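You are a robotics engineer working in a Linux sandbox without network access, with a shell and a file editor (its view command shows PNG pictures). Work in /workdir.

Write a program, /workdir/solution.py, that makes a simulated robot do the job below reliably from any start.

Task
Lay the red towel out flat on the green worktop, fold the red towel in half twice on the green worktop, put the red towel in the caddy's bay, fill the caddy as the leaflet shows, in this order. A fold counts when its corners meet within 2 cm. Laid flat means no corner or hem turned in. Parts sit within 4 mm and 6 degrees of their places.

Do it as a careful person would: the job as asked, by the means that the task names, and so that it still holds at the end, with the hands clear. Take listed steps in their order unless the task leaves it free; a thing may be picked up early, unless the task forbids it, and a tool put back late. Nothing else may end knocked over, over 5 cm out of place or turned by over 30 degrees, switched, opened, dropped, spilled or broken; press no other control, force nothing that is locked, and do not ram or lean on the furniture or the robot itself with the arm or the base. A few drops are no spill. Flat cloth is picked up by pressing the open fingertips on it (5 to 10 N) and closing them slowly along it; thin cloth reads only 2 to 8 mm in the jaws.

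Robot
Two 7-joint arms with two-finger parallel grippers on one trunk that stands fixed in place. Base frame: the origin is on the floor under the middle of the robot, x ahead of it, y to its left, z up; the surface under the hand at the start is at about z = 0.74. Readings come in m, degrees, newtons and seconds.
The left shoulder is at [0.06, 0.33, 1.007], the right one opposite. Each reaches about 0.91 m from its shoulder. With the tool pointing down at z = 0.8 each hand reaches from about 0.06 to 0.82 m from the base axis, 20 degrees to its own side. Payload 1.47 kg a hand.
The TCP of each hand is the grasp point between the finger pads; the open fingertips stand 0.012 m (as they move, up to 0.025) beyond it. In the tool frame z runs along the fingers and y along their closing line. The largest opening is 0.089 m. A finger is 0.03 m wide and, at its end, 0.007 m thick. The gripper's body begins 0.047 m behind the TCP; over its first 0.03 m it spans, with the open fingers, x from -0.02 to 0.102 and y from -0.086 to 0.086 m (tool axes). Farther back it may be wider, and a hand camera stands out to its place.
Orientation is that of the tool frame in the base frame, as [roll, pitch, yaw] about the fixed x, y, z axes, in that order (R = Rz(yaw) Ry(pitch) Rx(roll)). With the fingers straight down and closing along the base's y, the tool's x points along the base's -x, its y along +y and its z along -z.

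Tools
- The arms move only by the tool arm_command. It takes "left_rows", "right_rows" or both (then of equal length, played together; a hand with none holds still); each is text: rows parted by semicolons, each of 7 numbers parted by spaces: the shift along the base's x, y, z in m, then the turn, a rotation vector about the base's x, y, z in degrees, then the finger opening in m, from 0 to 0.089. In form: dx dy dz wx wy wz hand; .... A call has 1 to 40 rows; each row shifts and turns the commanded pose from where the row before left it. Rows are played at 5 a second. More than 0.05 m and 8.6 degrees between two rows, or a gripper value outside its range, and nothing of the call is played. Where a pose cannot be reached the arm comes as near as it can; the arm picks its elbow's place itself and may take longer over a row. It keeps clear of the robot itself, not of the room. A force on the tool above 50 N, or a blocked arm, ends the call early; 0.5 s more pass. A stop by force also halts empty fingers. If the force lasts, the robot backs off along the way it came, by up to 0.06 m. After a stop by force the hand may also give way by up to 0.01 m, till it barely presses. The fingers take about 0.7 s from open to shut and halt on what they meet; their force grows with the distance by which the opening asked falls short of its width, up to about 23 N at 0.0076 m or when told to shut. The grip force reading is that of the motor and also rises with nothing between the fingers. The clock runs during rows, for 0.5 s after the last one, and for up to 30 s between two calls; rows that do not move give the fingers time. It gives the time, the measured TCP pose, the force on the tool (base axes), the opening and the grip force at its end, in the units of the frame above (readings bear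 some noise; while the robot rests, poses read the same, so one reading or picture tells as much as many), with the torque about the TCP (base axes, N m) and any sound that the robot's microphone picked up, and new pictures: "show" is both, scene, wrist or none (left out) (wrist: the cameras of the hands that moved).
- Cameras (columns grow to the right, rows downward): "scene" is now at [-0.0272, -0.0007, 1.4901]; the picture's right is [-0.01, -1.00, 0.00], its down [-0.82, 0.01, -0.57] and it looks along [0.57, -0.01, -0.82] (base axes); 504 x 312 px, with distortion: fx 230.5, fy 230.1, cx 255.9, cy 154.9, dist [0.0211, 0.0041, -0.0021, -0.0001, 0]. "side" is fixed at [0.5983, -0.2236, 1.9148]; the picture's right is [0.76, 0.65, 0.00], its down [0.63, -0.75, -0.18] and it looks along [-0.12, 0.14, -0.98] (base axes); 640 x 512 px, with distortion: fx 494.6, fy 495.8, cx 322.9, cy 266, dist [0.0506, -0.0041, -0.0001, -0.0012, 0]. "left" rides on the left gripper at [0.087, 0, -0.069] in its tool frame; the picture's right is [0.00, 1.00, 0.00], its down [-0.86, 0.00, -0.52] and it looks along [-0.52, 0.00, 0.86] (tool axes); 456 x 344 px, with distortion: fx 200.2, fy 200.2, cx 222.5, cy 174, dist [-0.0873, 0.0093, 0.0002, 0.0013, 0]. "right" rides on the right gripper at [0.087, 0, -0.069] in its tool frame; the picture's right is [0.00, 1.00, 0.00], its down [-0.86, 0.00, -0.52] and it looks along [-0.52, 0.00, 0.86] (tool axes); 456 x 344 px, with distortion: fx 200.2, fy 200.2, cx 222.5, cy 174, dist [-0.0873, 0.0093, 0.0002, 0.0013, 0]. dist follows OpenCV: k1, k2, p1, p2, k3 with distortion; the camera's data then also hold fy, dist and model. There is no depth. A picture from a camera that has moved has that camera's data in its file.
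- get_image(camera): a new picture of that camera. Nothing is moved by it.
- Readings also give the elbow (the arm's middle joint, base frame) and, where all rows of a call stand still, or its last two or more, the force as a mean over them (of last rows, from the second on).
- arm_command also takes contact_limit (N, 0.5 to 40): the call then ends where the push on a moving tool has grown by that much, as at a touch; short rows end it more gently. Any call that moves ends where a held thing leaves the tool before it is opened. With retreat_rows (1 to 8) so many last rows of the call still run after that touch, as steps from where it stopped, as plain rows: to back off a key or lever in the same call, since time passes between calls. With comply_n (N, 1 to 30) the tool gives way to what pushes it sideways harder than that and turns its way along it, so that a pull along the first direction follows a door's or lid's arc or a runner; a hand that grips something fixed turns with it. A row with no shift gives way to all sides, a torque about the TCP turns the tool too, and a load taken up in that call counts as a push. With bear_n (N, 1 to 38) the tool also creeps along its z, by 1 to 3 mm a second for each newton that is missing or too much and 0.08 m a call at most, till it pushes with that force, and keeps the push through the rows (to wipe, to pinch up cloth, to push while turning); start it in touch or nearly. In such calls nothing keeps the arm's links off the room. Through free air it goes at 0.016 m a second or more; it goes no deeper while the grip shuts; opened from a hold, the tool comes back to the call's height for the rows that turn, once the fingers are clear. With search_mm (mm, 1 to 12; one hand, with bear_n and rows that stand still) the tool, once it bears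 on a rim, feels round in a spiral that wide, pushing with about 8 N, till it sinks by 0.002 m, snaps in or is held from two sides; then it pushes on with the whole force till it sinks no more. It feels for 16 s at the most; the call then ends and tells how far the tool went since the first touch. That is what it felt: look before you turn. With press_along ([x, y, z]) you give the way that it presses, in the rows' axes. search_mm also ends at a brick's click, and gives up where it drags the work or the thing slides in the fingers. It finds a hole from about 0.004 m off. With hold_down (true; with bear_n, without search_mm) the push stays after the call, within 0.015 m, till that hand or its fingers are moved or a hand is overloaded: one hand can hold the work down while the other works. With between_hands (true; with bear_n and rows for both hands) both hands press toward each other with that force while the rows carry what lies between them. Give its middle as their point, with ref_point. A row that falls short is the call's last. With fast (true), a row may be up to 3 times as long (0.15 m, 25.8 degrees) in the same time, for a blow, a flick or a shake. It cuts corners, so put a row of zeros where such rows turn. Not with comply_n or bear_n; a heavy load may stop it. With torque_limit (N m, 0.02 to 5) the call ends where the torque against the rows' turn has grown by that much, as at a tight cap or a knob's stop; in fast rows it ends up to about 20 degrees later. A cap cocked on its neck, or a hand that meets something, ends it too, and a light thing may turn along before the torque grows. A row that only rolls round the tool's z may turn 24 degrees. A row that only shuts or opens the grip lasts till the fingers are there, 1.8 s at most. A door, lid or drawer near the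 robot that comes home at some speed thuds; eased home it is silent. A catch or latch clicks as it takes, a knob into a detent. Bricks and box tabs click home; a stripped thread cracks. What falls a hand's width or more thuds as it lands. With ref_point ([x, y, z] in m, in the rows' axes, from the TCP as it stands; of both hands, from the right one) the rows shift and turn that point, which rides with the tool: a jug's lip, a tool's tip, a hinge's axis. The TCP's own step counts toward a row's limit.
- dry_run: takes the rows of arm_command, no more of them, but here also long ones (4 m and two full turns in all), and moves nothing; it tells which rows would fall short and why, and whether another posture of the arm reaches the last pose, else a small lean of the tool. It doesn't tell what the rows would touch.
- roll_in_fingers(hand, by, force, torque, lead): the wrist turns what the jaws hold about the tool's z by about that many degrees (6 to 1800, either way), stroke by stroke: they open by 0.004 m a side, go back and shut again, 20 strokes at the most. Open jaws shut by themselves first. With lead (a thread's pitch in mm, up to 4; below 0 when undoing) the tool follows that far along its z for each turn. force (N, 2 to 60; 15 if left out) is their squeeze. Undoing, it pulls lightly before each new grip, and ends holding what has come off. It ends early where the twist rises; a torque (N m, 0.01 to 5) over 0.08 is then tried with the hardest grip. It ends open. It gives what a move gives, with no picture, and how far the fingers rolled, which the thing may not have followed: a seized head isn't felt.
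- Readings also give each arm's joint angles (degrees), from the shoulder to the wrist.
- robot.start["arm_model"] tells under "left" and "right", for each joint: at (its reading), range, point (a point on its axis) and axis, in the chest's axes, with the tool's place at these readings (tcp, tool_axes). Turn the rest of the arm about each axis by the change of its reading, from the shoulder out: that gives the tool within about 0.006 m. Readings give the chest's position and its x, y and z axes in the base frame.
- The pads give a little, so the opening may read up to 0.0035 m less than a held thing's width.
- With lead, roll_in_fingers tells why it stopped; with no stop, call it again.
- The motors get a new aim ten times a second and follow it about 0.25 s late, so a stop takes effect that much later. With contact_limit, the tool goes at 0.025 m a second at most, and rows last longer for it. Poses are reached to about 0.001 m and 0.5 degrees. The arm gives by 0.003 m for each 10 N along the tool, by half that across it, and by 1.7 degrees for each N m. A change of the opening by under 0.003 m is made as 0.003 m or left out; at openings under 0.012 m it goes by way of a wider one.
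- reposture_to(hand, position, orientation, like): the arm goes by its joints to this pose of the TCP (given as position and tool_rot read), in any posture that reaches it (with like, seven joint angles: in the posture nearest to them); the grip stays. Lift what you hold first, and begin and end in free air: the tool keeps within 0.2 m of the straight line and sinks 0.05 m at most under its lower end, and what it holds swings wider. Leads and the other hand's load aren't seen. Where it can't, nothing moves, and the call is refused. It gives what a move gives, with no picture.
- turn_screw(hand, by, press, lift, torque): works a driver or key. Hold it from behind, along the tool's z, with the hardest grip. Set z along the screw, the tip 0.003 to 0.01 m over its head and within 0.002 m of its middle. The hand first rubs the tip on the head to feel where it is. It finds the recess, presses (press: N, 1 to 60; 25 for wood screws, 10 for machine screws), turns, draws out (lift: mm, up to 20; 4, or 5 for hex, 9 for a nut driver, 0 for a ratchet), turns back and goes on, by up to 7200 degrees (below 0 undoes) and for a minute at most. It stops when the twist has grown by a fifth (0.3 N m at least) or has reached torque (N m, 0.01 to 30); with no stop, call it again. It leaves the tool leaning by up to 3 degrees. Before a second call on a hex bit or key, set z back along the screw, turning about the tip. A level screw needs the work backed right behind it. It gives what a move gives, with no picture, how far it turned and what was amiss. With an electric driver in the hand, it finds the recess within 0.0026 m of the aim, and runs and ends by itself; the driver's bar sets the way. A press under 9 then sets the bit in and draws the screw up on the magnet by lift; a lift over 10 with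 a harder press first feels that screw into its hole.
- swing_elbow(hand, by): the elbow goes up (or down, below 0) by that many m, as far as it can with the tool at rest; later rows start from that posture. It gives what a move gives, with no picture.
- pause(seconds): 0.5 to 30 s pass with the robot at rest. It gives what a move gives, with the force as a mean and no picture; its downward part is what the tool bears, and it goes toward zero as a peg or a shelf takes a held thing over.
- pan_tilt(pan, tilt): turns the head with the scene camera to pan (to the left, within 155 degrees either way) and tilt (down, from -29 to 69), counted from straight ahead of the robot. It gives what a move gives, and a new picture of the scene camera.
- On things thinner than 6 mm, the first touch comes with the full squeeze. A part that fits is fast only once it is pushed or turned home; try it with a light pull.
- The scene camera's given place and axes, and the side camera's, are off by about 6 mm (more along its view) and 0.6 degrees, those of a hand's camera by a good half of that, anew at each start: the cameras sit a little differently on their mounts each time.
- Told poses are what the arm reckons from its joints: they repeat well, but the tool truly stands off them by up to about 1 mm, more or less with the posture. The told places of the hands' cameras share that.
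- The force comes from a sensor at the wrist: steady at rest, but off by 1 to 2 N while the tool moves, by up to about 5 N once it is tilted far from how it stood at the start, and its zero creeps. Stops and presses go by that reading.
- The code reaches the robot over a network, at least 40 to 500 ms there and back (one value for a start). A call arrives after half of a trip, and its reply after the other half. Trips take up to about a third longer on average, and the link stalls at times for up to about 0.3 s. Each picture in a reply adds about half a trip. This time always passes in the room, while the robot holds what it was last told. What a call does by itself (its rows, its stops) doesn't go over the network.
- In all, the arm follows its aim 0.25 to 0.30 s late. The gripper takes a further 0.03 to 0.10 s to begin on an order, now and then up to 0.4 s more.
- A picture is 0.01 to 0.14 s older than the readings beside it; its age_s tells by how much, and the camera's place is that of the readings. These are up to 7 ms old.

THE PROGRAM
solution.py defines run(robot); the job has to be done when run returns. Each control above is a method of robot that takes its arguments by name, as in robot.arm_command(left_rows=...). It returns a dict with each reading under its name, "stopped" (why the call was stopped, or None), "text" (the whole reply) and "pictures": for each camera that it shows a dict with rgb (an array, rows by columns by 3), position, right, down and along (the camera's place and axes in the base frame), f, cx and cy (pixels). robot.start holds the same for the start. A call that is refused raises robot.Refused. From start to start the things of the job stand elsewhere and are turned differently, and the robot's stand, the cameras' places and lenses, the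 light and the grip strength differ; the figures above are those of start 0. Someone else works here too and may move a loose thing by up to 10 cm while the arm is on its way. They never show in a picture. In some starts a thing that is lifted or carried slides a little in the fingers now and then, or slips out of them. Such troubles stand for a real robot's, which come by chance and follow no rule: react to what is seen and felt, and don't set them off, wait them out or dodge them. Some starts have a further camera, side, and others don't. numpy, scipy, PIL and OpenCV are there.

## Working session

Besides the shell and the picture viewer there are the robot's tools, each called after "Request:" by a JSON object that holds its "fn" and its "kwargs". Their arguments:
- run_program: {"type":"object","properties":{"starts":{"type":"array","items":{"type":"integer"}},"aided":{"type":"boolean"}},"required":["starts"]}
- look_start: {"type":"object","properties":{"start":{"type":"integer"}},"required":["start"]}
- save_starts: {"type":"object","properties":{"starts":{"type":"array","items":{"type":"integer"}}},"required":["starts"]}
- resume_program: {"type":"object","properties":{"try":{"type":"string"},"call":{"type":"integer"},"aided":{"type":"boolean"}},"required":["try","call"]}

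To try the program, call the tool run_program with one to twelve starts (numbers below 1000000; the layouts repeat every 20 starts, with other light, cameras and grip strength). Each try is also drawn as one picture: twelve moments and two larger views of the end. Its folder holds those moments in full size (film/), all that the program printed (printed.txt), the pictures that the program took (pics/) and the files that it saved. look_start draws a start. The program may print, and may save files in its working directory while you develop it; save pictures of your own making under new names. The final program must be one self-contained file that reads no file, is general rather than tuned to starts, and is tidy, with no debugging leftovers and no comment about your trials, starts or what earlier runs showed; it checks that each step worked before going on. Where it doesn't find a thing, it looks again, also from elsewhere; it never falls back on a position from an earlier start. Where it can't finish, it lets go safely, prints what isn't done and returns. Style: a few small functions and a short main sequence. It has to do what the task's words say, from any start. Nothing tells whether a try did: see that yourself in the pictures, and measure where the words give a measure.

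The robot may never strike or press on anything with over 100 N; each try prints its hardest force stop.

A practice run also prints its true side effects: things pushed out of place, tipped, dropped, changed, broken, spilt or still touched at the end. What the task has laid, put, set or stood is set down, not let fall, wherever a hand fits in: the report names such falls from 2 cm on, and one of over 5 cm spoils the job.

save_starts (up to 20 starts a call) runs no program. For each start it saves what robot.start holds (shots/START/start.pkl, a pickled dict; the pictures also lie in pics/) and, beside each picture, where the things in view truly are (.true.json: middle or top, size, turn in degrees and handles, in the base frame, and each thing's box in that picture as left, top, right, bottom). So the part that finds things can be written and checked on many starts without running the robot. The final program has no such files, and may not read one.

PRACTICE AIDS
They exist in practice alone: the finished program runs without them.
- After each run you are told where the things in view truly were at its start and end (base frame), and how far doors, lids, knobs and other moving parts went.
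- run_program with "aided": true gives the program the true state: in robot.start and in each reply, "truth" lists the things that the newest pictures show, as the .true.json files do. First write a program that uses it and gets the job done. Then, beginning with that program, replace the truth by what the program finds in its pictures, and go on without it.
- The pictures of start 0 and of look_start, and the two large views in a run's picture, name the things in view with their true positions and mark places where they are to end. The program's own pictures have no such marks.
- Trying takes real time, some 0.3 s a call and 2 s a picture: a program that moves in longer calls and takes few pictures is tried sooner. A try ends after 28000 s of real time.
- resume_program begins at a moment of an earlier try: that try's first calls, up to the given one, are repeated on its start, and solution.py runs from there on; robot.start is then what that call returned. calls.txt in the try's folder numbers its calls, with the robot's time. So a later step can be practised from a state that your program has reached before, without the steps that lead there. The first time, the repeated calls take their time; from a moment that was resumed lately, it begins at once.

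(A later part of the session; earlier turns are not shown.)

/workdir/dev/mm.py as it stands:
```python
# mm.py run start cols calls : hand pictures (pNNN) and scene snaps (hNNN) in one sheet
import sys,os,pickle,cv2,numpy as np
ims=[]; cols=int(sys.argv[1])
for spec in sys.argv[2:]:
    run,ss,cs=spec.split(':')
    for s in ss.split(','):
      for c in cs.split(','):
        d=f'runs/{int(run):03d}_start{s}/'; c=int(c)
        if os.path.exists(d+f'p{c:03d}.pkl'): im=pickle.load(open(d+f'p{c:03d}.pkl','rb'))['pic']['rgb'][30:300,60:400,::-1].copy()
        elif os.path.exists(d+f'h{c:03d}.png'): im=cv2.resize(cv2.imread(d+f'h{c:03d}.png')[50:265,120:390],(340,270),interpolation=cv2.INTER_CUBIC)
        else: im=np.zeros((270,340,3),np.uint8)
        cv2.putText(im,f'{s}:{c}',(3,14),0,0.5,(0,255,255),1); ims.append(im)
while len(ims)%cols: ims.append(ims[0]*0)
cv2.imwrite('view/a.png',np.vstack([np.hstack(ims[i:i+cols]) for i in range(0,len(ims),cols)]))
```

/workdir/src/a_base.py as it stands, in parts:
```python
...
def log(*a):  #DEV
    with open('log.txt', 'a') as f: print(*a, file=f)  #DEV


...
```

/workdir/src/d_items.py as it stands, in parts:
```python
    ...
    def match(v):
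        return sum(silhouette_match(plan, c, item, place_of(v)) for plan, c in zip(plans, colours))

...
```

View /workdir/view/a.png

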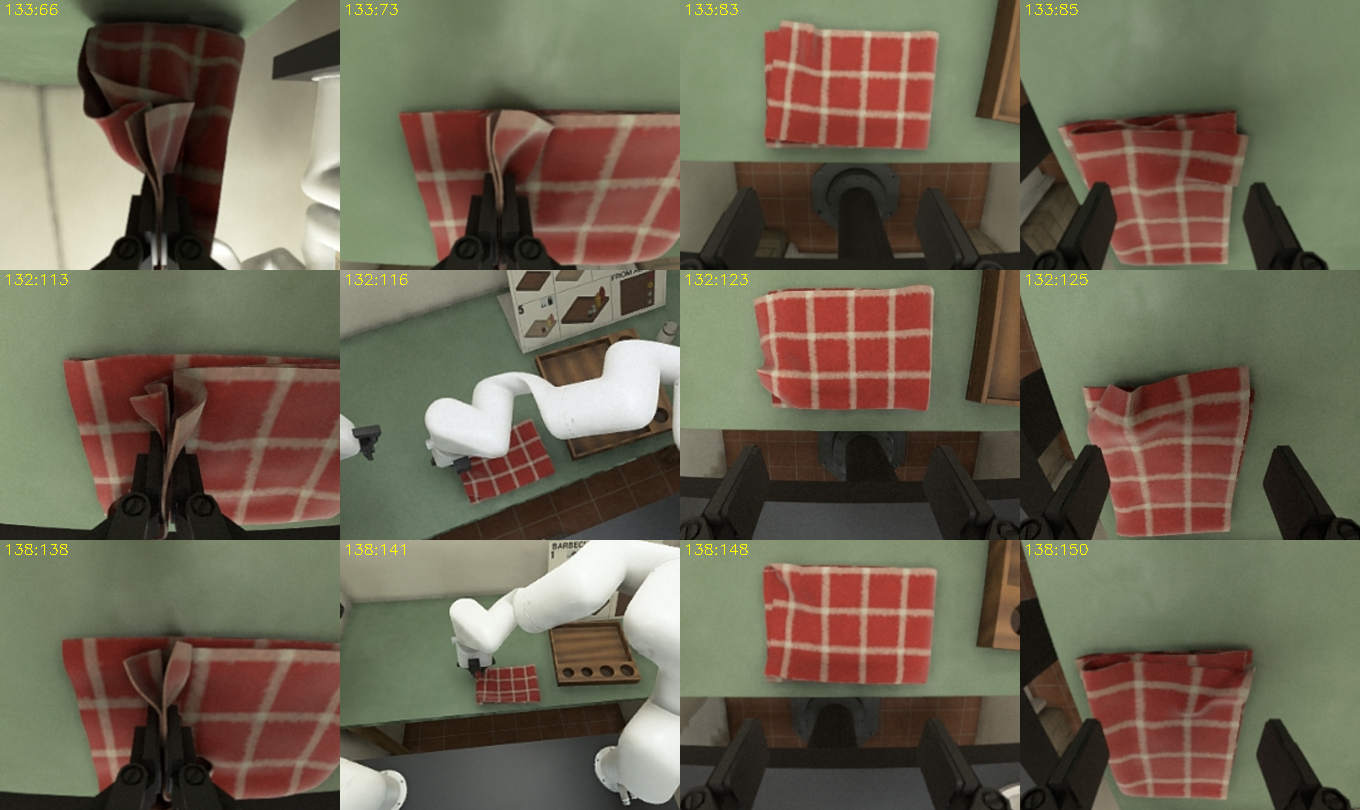

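```bash
cd /workdir; ls dev/*.py | tr '\n' ' '; grep -n "one_sided" dev/g_towel_05*.py dev/r*.py 2>/dev/null | cut -c1-200 | tail -40
```

```text
dev/crop.py dev/e1.py dev/e10.py dev/e11.py dev/e12.py dev/e13.py dev/e14.py dev/e15.py dev/e16.py dev/e2.py dev/e3.py dev/e4.py dev/e5.py dev/e6.py dev/e7.py dev/e8.py dev/e9.py dev/g_towel_022.py dev/g_towel_025.py dev/g_towel_029.py dev/g_towel_031.py dev/g_towel_045.py dev/g_towel_049.py dev/g_towel_050.py dev/g_towel_052.py dev/g_towel_053.py dev/g_towel_054.py dev/geo.py dev/hv.py dev/lay.py dev/lib0.py dev/lib1.py dev/lk.py dev/load.py dev/m2.py dev/m3.py dev/m4.py dev/m5.py dev/m6.py dev/m7.py dev/m8.py dev/m9.py dev/mm.py dev/mont.py dev/ms.py dev/pm.py dev/pv.py dev/r1.py dev/r2.py dev/r3.py dev/t1.py dev/t10.py dev/t11.py dev/t12.py dev/t13.py dev/t14.py dev/t15.py dev/t16.py dev/t17.py dev/t18.py dev/t19.py dev/t2.py dev/t20.py dev/t21.py dev/t22.py dev/t23.py dev/t24.py dev/t25.py dev/t26.py dev/t27.py dev/t28.py dev/t29.py dev/t3.py dev/t30.py dev/t31.py dev/t32.py dev/t33.py dev/t34.py dev/t35.py dev/t36.py dev/t37.py dev/t4.py dev/t5.py dev/t6.py dev/t7.py dev/t8.py dev/t9.py dev/v1.py dev/v2.py dev/v3.py dev/v4.py dev/v5.py dev/x1.py dev/x10.py dev/x11.py dev/x12.py dev/x2.py dev/x3.py dev/x4.py dev/x5.py dev/x6.py dev/x7.py dev/x8.py dev/x9.py dev/zc.py dev/zf.py dev/zf_rim.py dev/zh.py dev/zj.py dev/zoom.py dev/zs.py dev/zz.py dev/g_towel_052.py:20:def slide_fingers(arms, hands, openings, force, one_sided):
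dev/g_towel_052.py:24:        sway, drift = attitude(arms.at(hand)).apply([[0.0006, 0, 0], [0, -0.5 * one_sided, 0]])
dev/g_towel_052.py:30:def pinch(arms, grips, force=7, one_sided=False):
dev/g_towel_052.py:34:    slide_fingers(arms, grips, [wide, *np.arange(wide, 0.0125, -0.007), 0, 0], force, one_sided)
dev/g_towel_052.py:37:def smooth_out(arms, hands, wide, force=3.5, one_sided=False):
dev/g_towel_052.py:39:    slide_fingers(arms, hands, [0, 0, 0, 0.013, *np.linspace(0.02, wide, int(wide / 0.009) + 1)], force, one_sided)
dev/g_towel_052.py:368:        pinch(arms, {RIGHT: grip}, FORCE, one_sided=True)
dev/g_towel_052.py:372:        smooth_out(arms, [RIGHT], 0.088, 5, one_sided=True)
dev/g_towel_052.py:388:    smooth_out(arms, [RIGHT], 0.088, 5, one_sided=True)
dev/g_towel_053.py:20:def slide_fingers(arms, hands, openings, force, one_sided):
dev/g_towel_053.py:24:        sway, drift = attitude(arms.at(hand)).apply([[0.0006, 0, 0], [0, -0.5 * one_sided, 0]])
dev/g_towel_053.py:30:def pinch(arms, grips, force=7, one_sided=False):
dev/g_towel_053.py:34:    slide_fingers(arms, grips, [wide, *np.arange(wide, 0.0125, -0.007), 0, 0], force, one_sided)
dev/g_towel_053.py:37:def smooth_out(arms, hands, wide, force=3.5, one_sided=False):
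dev/g_towel_053.py:39:    slide_fingers(arms, hands, [0, 0, 0, 0.013, *np.linspace(0.02, wide, int(wide / 0.009) + 1)], force, one_sided)
dev/g_towel_053.py:358:        pinch(arms, {RIGHT: grip}, 18, one_sided=True)
dev/g_towel_053.py:362:        smooth_out(arms, [RIGHT], 0.088, 5, one_sided=True)
dev/g_towel_053.py:378:    smooth_out(arms, [RIGHT], 0.088, 5, one_sided=True)
dev/g_towel_054.py:20:def slide_fingers(arms, hands, openings, force, one_sided):
dev/g_towel_054.py:24:        sway, drift = attitude(arms.at(hand)).apply([[0.0006, 0, 0], [0, -0.5 * one_sided, 0]])
dev/g_towel_054.py:30:def pinch(arms, grips, force=7, one_sided=False):
dev/g_towel_054.py:34:    slide_fingers(arms, grips, [wide, *np.arange(wide, 0.0125, -0.007), 0, 0], force, one_sided)
dev/g_towel_054.py:37:def smooth_out(arms, hands, wide, force=3.5, one_sided=False):
dev/g_towel_054.py:39:    slide_fingers(arms, hands, [0, 0, 0, 0.013, *np.linspace(0.02, wide, int(wide / 0.009) + 1)], force, one_sided)
dev/g_towel_054.py:376:        pinch(arms, {RIGHT: grip}, 18, one_sided=True)
dev/g_towel_054.py:380:        smooth_out(arms, [RIGHT], 0.088, 5, one_sided=True)
dev/g_towel_054.py:396:    smooth_out(arms, [RIGHT], 0.088, 5, one_sided=True)
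```

```bash
cd /workdir; python3 dev/mm.py 4 55:129:132,135,138 55:131:121,124,127 55:135:108,111,114 55:142:116,119,122; for s in 129 131 135 142; do grep -n "look\|snap" runs/055_start$s/log.txt | tail -6 | cut -c1-120; done
```

```text
153:#128 snap [[257, -296, 995], [266, -288, 991], [258, -292, 977], [261, -281, 975]] hanging
156:#131 snap [[449, -313, 756], [457, -310, 756], [451, -320, 748], [449, -325, 747]] in bay
157:#132 look right [[449, -313, 756], [457, -310, 756], [451, -320, 748], [449, -325, 747]] 0.21
159:#134 snap [[454, -309, 757], [462, -303, 750], [454, -315, 749], [453, -315, 747]] opened
160:#135 look right [[455, -309, 757], [462, -303, 750], [454, -315, 749], [453, -315, 747]] 0.25
163:#138 look right [[466, -301, 752], [472, -296, 747], [462, -312, 749], [460, -311, 747]] 0.26
142:#117 snap [[337, -208, 993], [336, -197, 985], [329, -200, 1002], [334, -200, 1001]] hanging
145:#120 snap [[505, -260, 761], [493, -260, 762], [504, -247, 757], [506, -249, 754]] in bay
146:#121 look right [[505, -259, 761], [493, -260, 762], [504, -247, 757], [506, -249, 754]] 0.19
148:#123 snap [[507, -259, 758], [496, -261, 758], [502, -249, 761], [507, -248, 760]] opened
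149:#124 look right [[507, -259, 758], [496, -261, 758], [502, -249, 761], [507, -248, 760]] 0.2
152:#127 look right [[508, -263, 752], [496, -265, 753], [504, -254, 759], [508, -251, 757]] 0.2
125:#102 snap [[485, -293, 999], [487, -293, 996], [468, -296, 1004], [477, -289, 1006]] hanging
127:#104 snap [[651, -335, 748], [645, -343, 747], [641, -328, 756], [649, -323, 754]] in bay
128:#105 look right [[651, -335, 748], [645, -343, 747], [641, -328, 755], [649, -323, 754]] 0.21
130:#107 snap [[652, -332, 748], [644, -337, 747], [643, -325, 753], [650, -322, 750]] opened
131:#108 look right [[652, -332, 748], [644, -337, 747], [643, -325, 753], [650, -322, 750]] 0.23
138:#114 look right [[654, -337, 747], [646, -341, 747], [646, -330, 752], [652, -327, 750]] 0.23
133:#109 snap [[448, -258, 994], [451, -255, 996], [440, -255, 1004], [444, -253, 1006]] hanging
136:#112 snap [[618, -282, 747], [613, -284, 747], [615, -274, 757], [619, -272, 756]] in bay
137:#113 look right [[618, -282, 747], [613, -284, 747], [615, -274, 757], [619, -272, 756]] 0.2
139:#115 snap [[621, -279, 748], [616, -280, 747], [614, -272, 753], [621, -268, 751]] opened
140:#116 look right [[621, -279, 748], [616, -280, 747], [614, -272, 753], [621, -268, 751]] 0.24
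147:#122 look right [[623, -280, 748], [616, -280, 747], [622, -273, 754], [625, -271, 751]] 0.24
```

```bash
cd /workdir; python3 dev/mm.py 4 55:129:132,135,138 55:131:121,124,127 55:135:105,108,114 55:142:113,116,122
```

```text
(no output)
```

View /workdir/view/a.png

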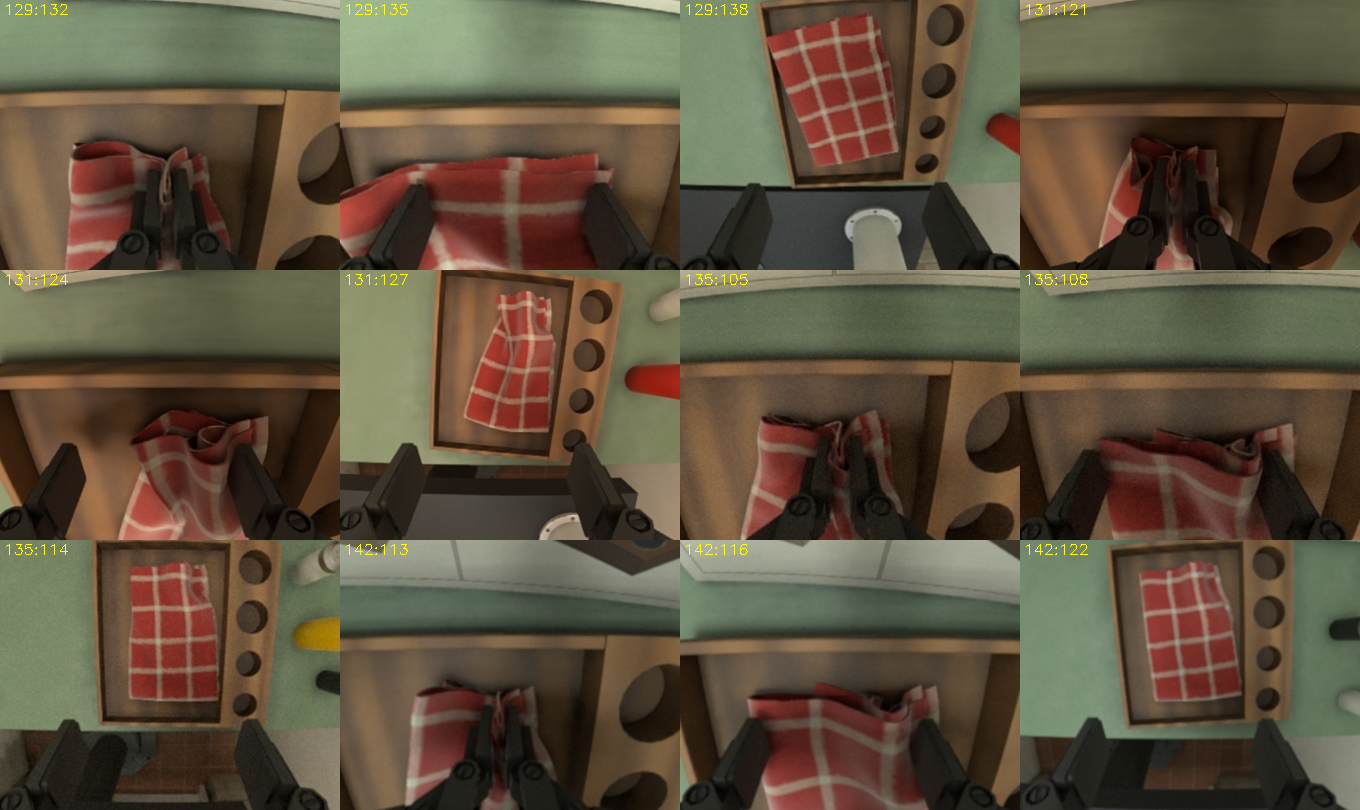

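```bash
cd /workdir; cat > dev/t38.py <<'E'
# t38.py runs : corner offsets (bottom, 2nd, 3rd, top; from their mean) at stack and stowed, in the table frame; best pre-shift
import sys,re,glob,numpy as np,itertools
f=lambda v:','.join(str(int(round(x))) for x in v)
mx=lambda C,k=3:max(np.linalg.norm((a-b)[:k]) for a,b in itertools.combinations(C,2))
rows=[]
for run in sys.argv[1:]:
  for d in sorted(glob.glob(f'runs/{int(run):03d}_start*')):
    order=None; S=E=None; h0=h1=None; p=None; hd=None
    for l in open(d+'/log.txt'):
        m=re.match(r'#(\d+) (look \w+|snap) (\[\[.*?\]\])(.*)',l)
        if m: C=np.array(eval(m[3]),float)
        m=re.match(r'#\d+ t=.*? R \[.*?\] \[\s*(-?\d+)',l)
        if m: hd=int(m[1])
        if m and 'w0.08' in l and h0 is not None and h1 is None and S is not None and abs(hd-h0)>-1 and 'bayx' in l: pass
        if l.startswith('aim'):
            left=np.argsort(-C[:,1]); L=sorted(left[:2],key=lambda i:C[i,0]); R=sorted(left[2:],key=lambda i:C[i,0]); order=[L[0],L[1],R[1],R[0]]
        if l.startswith('pinched') and ',' not in l: p=eval(l[8:])[0]*1e4; h0=hd
        if 'in bay' in l: h1=hd
        if l.startswith('stack') and S is None and order: S=C[order]
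        if l.startswith('stowed') and E is None and order and h1 is not None: E=C[order]
    if S is None or E is None: continue
    a=np.radians(h0-h1); R=np.array([[np.cos(a),-np.sin(a),0],[np.sin(a),np.cos(a),0],[0,0,1]])
    E=E@R.T; S=S-S.mean(0); E=E-E.mean(0)
    rows.append((d[5:],p,S,E))
    print(d[5:].ljust(13),f'p{p:3.0f}',' '.join(f'{f(x):10}' for x in S),f'{mx(S):3.0f} |',' '.join(f'{f(x):10}' for x in E),f'{mx(E):3.0f} xy{mx(E,2):3.0f}')
good=[r for r in rows if mx(r[3])<45]
S=np.array([r[2] for r in good]); E=np.array([r[3] for r in good])
print('stack',np.median(S,0).round(1).tolist()); print('stowed',np.median(E,0).round(1).tolist()); print('delta',np.median(E-S,0).round(1).tolist(),(E-S).std(0).round(1).tolist())
for dx in (-4,0,4,6,8,12):
    print(dx,end=': ')
    for dy in (-8,-4,0,4):
        sh=np.array([[0,0,0]]*2+[[dx,dy,0]]*2)
        a=np.array([mx(s+sh) for s in S]); b=np.array([mx(e+sh) for e in E])
        print(f'dy{dy:2} {np.mean(a<=20):.2f} {np.mean(b<=20):.2f} {np.mean((a<=20)&(b<=20)):.2f} ({np.median(a):.0f},{np.median(b):.0f})',end=' | ')
    print()
E
python3 dev/t38.py 53 54 55
```

```text
053_start108  p 21 -7,-1,-2   0,-3,-1    1,7,1      7,-4,1      15 | 5,-3,-2    4,-1,0     -8,-1,0    -2,6,0      13 xy 13
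054_start116  p 79 -26,-12,-2 10,6,0     4,6,4      12,0,-1     39 | -16,-21,0  11,5,0     -1,10,0    6,6,1       38 xy 38
054_start117  p 88 -7,1,-5    8,-2,2     -5,5,1     3,-4,2      17 | 6,-2,-4    2,4,-3     -6,1,2     -2,-3,4     13 xy 11
054_start118  p124 1,3,-12    0,2,-10    -2,-1,10   0,-4,13     26 | 18,-5,-3   -5,7,-1    -10,1,1    -2,-3,3     29 xy 28
054_start119  p 79 -3,2,-4    3,0,-4     -4,4,0     3,-6,9      16 | 5,-2,-3    5,0,-2     -6,5,1     -3,-2,3     14 xy 13
054_start121  p 71 3,1,-6     11,-7,-4   -27,6,10   13,1,1      43 | -3,-4,-7   4,-5,-7    -5,8,20    4,1,-7      31 xy 15
054_start122  p118 6,-5,-4    6,-2,-2    -8,7,2     -4,-1,4     20 | 18,-15,-3  2,0,-3     -12,8,2    -8,7,3      39 xy 39
054_start123  p 73 -1,0,-4    2,1,-2     -6,6,-1    4,-8,7      19 | 4,0,-2     5,3,-1     -7,3,1     -2,-6,3     12 xy 12
054_start124  p119 4,-7,-1    4,-2,0     -4,6,-1    -4,2,3      16 | 10,-9,-2   7,0,-1     -6,4,-1    -11,5,3     25 xy 25
054_start125  p112 4,-5,-2    8,-6,0     -8,7,0     -4,4,2      21 | -110,-46,-3 -149,-43,-3 137,8,3    122,81,3   298 xy298
054_start126  p112 -2,2,-3    -1,3,-1    -5,6,0     9,-11,3     22 | 6,-3,-3    0,3,0      -4,5,0     -3,-5,3     13 xy 12
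054_start127  p125 -6,2,-2    4,3,-2     -2,0,2     4,-6,2      12 | -7,1,-2    8,7,-2     -2,-1,1    1,-7,2      17 xy 16
054_start128  p108 -3,1,-4    3,-1,-4    -4,9,-2    3,-10,8     23 | 4,-5,-2    3,-3,-2    -9,12,0    2,-4,4      21 xy 21
055_start129  p103 2,-4,-2    4,-3,0     -8,9,0     2,-1,1      17 | 6,-5,-2    7,-3,0     -8,8,-2    -4,1,3      19 xy 19
055_start130  p 88 -3,2,-2    1,3,0      -3,3,0     6,-7,2      14 | -48,-57,0  26,10,0    10,25,0    12,21,2    100 xy100
055_start131  p 80 0,0,-3     5,2,0      -4,2,2     -2,-2,2      9 | 8,-7,-2    4,4,-3     -8,3,2     -4,0,4      19 xy 18
055_start132  p115 5,-4,-1    3,-2,0     -3,-12,2   -5,18,-1    31 | 0,-5,-2    3,2,-2     -4,-15,6   1,18,-2     35 xy 34
055_start133  p 72 -6,5,-2    -2,6,-1    -2,5,1     10,-17,2    27 | -5,-3,-3   -2,7,2     0,6,3      7,-11,-3    20 xy 20
055_start134  p 77 -5,-1,-2   2,3,0      -2,1,1     6,-4,1      12 | 6,-12,-2   0,4,-2     -2,3,-1    -4,6,4      22 xy 21
055_start135  p134 -2,0,-2    3,4,-1     -4,2,1     2,-6,3      11 | 7,-3,-2    3,5,-2     -7,2,1     -4,-4,3     16 xy 15
055_start136  p107 1,-1,-3    5,1,-1     -7,3,4     1,-4,1      13 | 5,-3,-2    4,4,0      -10,2,1    1,-3,2      16 xy 16
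055_start137  p112 -5,1,-2    6,2,-2     -2,0,2     2,-4,2      11 | 8,-7,-2    4,5,-1     -8,1,0     -5,1,2      18 xy 18
055_start138  p 76 -4,1,-5    4,2,-5     -2,3,0     3,-7,10     18 | 7,0,-6     4,1,-5     -4,2,1     -8,-3,9     21 xy 15
055_start141  p108 -1,-3,-3   5,-4,-1    -4,2,1     0,5,3       11 | 8,-11,0    6,-2,-1    -7,4,0     -7,8,1      24 xy 24
055_start142  p108 0,0,-4     2,2,0      -4,2,2     2,-4,2       8 | 4,-6,-3    4,1,-2     -5,4,1     -3,1,4      13 xy 13
stack [[-1.8, 0.2, -3.0], [3.5, 1.2, -1.0], [-3.8, 3.5, 1.0], [2.8, -3.8, 2.0]]
stowed [[5.6, -4.9, -2.2], [4.0, 2.7, -1.5], [-6.2, 3.4, 1.0], [-2.9, -0.4, 3.0]]
delta [[7.5, -4.8, 0.2], [0.3, 1.5, 0.0], [-1.6, 0.9, -0.2], [-5.5, 3.2, -0.2]] [[5.6, 3.4, 2.0], [3.1, 1.9, 2.7], [5.7, 2.7, 3.3], [3.7, 2.9, 3.3]]
-4: dy-8 0.61 0.43 0.30 (19,20) | dy-4 0.61 0.35 0.30 (18,21) | dy 0 0.65 0.43 0.35 (18,22) | dy 4 0.52 0.35 0.22 (19,24) | 
0: dy-8 0.57 0.61 0.43 (18,19) | dy-4 0.65 0.57 0.48 (17,18) | dy 0 0.70 0.52 0.48 (17,19) | dy 4 0.65 0.43 0.35 (17,21) | 
4: dy-8 0.43 0.65 0.39 (21,17) | dy-4 0.61 0.74 0.57 (18,17) | dy 0 0.65 0.61 0.48 (17,16) | dy 4 0.65 0.61 0.52 (18,19) | 
6: dy-8 0.39 0.65 0.35 (22,17) | dy-4 0.57 0.74 0.52 (20,17) | dy 0 0.61 0.65 0.48 (18,16) | dy 4 0.61 0.57 0.43 (18,18) | 
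8: dy-8 0.35 0.70 0.30 (23,17) | dy-4 0.39 0.74 0.35 (21,17) | dy 0 0.57 0.70 0.48 (19,17) | dy 4 0.61 0.57 0.43 (19,17) | 
12: dy-8 0.30 0.70 0.26 (26,18) | dy-4 0.35 0.70 0.30 (24,15) | dy 0 0.39 0.70 0.35 (23,15) | dy 4 0.39 0.57 0.30 (23,17) | 
```

```bash
cd /workdir; python3 dev/t36.py 52 53 54 55; sed -n 100,127p runs/055_start132/log.txt | cut -c1-200; python3 dev/mm.py 4 55:132:78,83,87,92,106,110 55:137:59,64; python3 - <<'E'
import pickle
t=pickle.load(open('/workdir/runs/055_start142/p122.pkl','rb'))['truth']['red towel']; print(t)
t=pickle.load(open('/workdir/runs/055_start142/p099.pkl','rb'))['truth']['red towel']; print(t)
E
```

```text
1 054_start121 nearL=c1 open 0.94 W 279,289 z 0,0,0,0 p24,76 w24,20 F1 -9,8|33,6 <<<
3 053_start103 nearL=c1 open 0.99 W 287,293 z 0,4,0,0 p31,24 w27,24 F1 17,-11|-5,-8 <<<
4 052_start84 nearL=c1 open 0.98 W 291,295 z 0,0,0,1 p63,23 w27,23 F1 2,-5|-9,-6
10 052_start90 nearL=c3 open 0.99 W 294,294 z 0,0,0,1 p53,24 w24,24 F1 3,-5|-6,-5
11 053_start111 nearL=c1 open 1.0 W 294,293 z 0,1,0,0 p24,72 w24,24 F1 -4,-3|-4,-5
12 055_start132 nearL=c3 open 1.0 W 295,296 z 0,0,0,1 p23,28 w23,28 F1 0,-4|-15,-6 <<<
16 054_start116 nearL=c1 open 0.99 W 291,294 z 0,13,0,0 p24,24 w24,24 F1 -35,-18|-5,-3 <<<
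17 054_start117 nearL=c1 open 1.0 W 293,294 z 0,3,0,0 p27,24 w27,24 F1 -13,3|-5,-2 <<<
17 055_start137 nearL=c1 open 0.98 W 284,294 z 0,0,0,0 p67,25 p25 w25,25 F1 -10,-1|-6,-4
5 of 48
#83 look right [[344, 61, 741], [640, 56, 742], [650, 488, 741], [355, 498, 741]] 1.0
drift [ 0.834 -3.345] 0.96
aim [[503.4, 478.8], [491.4, 72.3]]
#84 t=232.0 (3.4) L [0.503 0.479 0.771] [88  0  0] F[0.2, 0.5, -0.1] w0.0524 j[ -6  19 -12 129   8  32  64] R [0.49  0.073 0.77 ] [-92   0   0] F[-0.2, 0.2, -0.1] w0.052 j[ 23  40  24  98 -21  47 148]
#85 t=236.7 (4.7) L [0.505 0.479 0.766] [88  0  0] F[0.1, 0.2, 6.4] w0.0023 j[ -6  20 -12 129   8  31  64] R [0.491 0.074 0.767] [-92   0   0] F[0.4, 1.7, 7.0] w0.0028 j[ 23  41  24  98 -21  46 149] 
pinched [0.0023, 0.0028]
#86 look left [[373, 57, 741], [617, 53, 742], [629, 490, 741], [378, 495, 741]] 0.86
#87 look right [[373, 57, 741], [617, 53, 742], [629, 490, 741], [378, 495, 741]] 0.86
#88 t=240.9 (4.2) L [0.539 0.484 0.922] [90  0  0] F[0.2, 0.2, 0.0] w0.0023 j[ -4  10 -14 113   3  58  70] R [0.541 0.077 0.92 ] [-90   0  -1] F[-0.3, 0.6, -0.4] w0.0028 j[ 23  37  25  76 -16  71 139]
#89 t=244.7 (3.8) L [0.31  0.484 0.773] [90  0  0] F[0.2, 0.2, 0.3] w0.0023 j[-12  -8 -21 165  -8  23  64] R [0.311 0.08  0.772] [-90   0   0] F[-0.2, 0.1, 0.4] w0.0028 j[ 29  24  29 126 -20  35 163] 
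#90 t=246.4 (1.7) L [0.296 0.485 0.771] [90  0  0] F[0.1, 0.4, -0.2] w0.0308 j[-14 -10 -22 167 -10  23  64] 
#91 t=248.6 (2.2) L [0.285 0.485 0.92 ] [90  0  0] F[-0.1, 0.3, -0.1] w0.0308 j[-18 -39 -16 158 -11  61  66] 
#92 snap [[423, 52, 741], [438, 58, 742], [443, 494, 742], [443, 490, 741]] doubled
#93 t=251.0 (2.4) R [0.351 0.081 0.84 ] [-90   0   0] F[0.0, -0.2, 0.0] w0.0023 j[ 24  18  32 119 -13  46 154] 
#94 t=253.9 (2.9) L [0.351 0.197 0.861] [ 90   0 -45] F[0.1, 0.7, 1.5] w0.0699 j[ 19 -17 -20 160  54  51  49] 
#95 t=255.8 (1.9) L [0.351 0.134 0.798] [ 90   0 -45] F[-0.1, 1.1, 1.5] w0.0699 j[ 29  -1 -14 157  80  44  34] 
#96 t=258.0 (2.2) L [0.351 0.134 0.798] [ 90   0 -45] F[0.1, 0.6, 1.5] w0.0023 j[ 29  -1 -14 157  80  44  34] 
#97 t=259.4 (1.4) R [0.351 0.081 0.84 ] [-90   0   0] F[-0.2, -0.1, -0.3] w0.0248 j[ 25  18  32 119 -13  46 154] 
#98 t=261.1 (1.7) R [0.352 0.03  0.87 ] [-90   0   0] F[0.1, 0.1, 0.0] w0.0244 j[ 19   7  32 127  -5  47 145] 
#99 t=263.2 (2.1) L [0.381 0.134 0.934] [ 90   0 -45] F[0.7, 1.1, 1.2] w0.0023 j[ 23 -21 -12 152  54  53  66] 
#100 t=266.3 (3.1) R [ 0.365 -0.019  0.927] [-90   0  70] F[-1.0, 0.7, 0.0] w0.0888 j[ 12  -7   9 152  96  63  37] 
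#101 t=268.4 (2.1) R [0.364 0.087 0.888] [-90   0  70] F[-0.9, 0.2, -0.1] w0.0888 j[ 21   9  17 140 113  52  29] 
#102 t=271.1 (2.7) R [0.381 0.087 0.889] [-90   0  70] F[-1.3, 0.6, -0.2] w0.012 j[ 20  11  16 138 110  52  31] 
#103 t=278.4 (7.3) R [0.381 0.063 0.879] [-90   0  70] F[-1.1, 0.6, 0.2] w0.0037 j[ 18  10  15 141 109  55  28] 
pinched [0.0023, 0.0037]
#104 t=279.9 (1.5) L [0.381 0.134 0.934] [ 90   0 -45] F[0.2, 0.7, 1.4] w0.0304 j[ 23 -21 -12 152  54  52  66] 
#105 t=281.8 (1.9) L [0.381 0.198 0.998] [ 90   0 -45] F[0.3, 0.6, 1.3] w0.0304 j[ 18 -29 -19 147  40  66  72] 
#106 look right [[386, 30, 836], [396, 63, 833], [420, 389, 742], [421, 386, 741]] 0.35
{'name': 'red towel', 'centre': [0.514, -0.245, 0.754], 'corners': [[0.403, -0.18, 0.747], [0.417, -0.325, 0.762], [0.623, -0.28, 0.748], [0.608, -0.159, 0.747]], 'top_z': 0.781, 'own_corners': [[0.623, -0.28, 0.748], [0.616, -0.28, 0.747], [0.622, -0.273, 0.754], [0.625, -0.271, 0.751]], 'lies_open': 0.24}
{'name': 'red towel', 'centre': [0.43, 0.059, 0.744], 'corners': [[0.356, 0.167, 0.749], [0.352, -0.049, 0.743], [0.496, -0.056, 0.742], [0.503, 0.164, 0.745]], 'top_z': 0.76, 'own_corners': [[0.503, 0.164, 0.745], [0.501, 0.163, 0.741], [0.504, 0.159, 0.746], [0.498, 0.164, 0.746]], 'lies_open': 0.27}
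```

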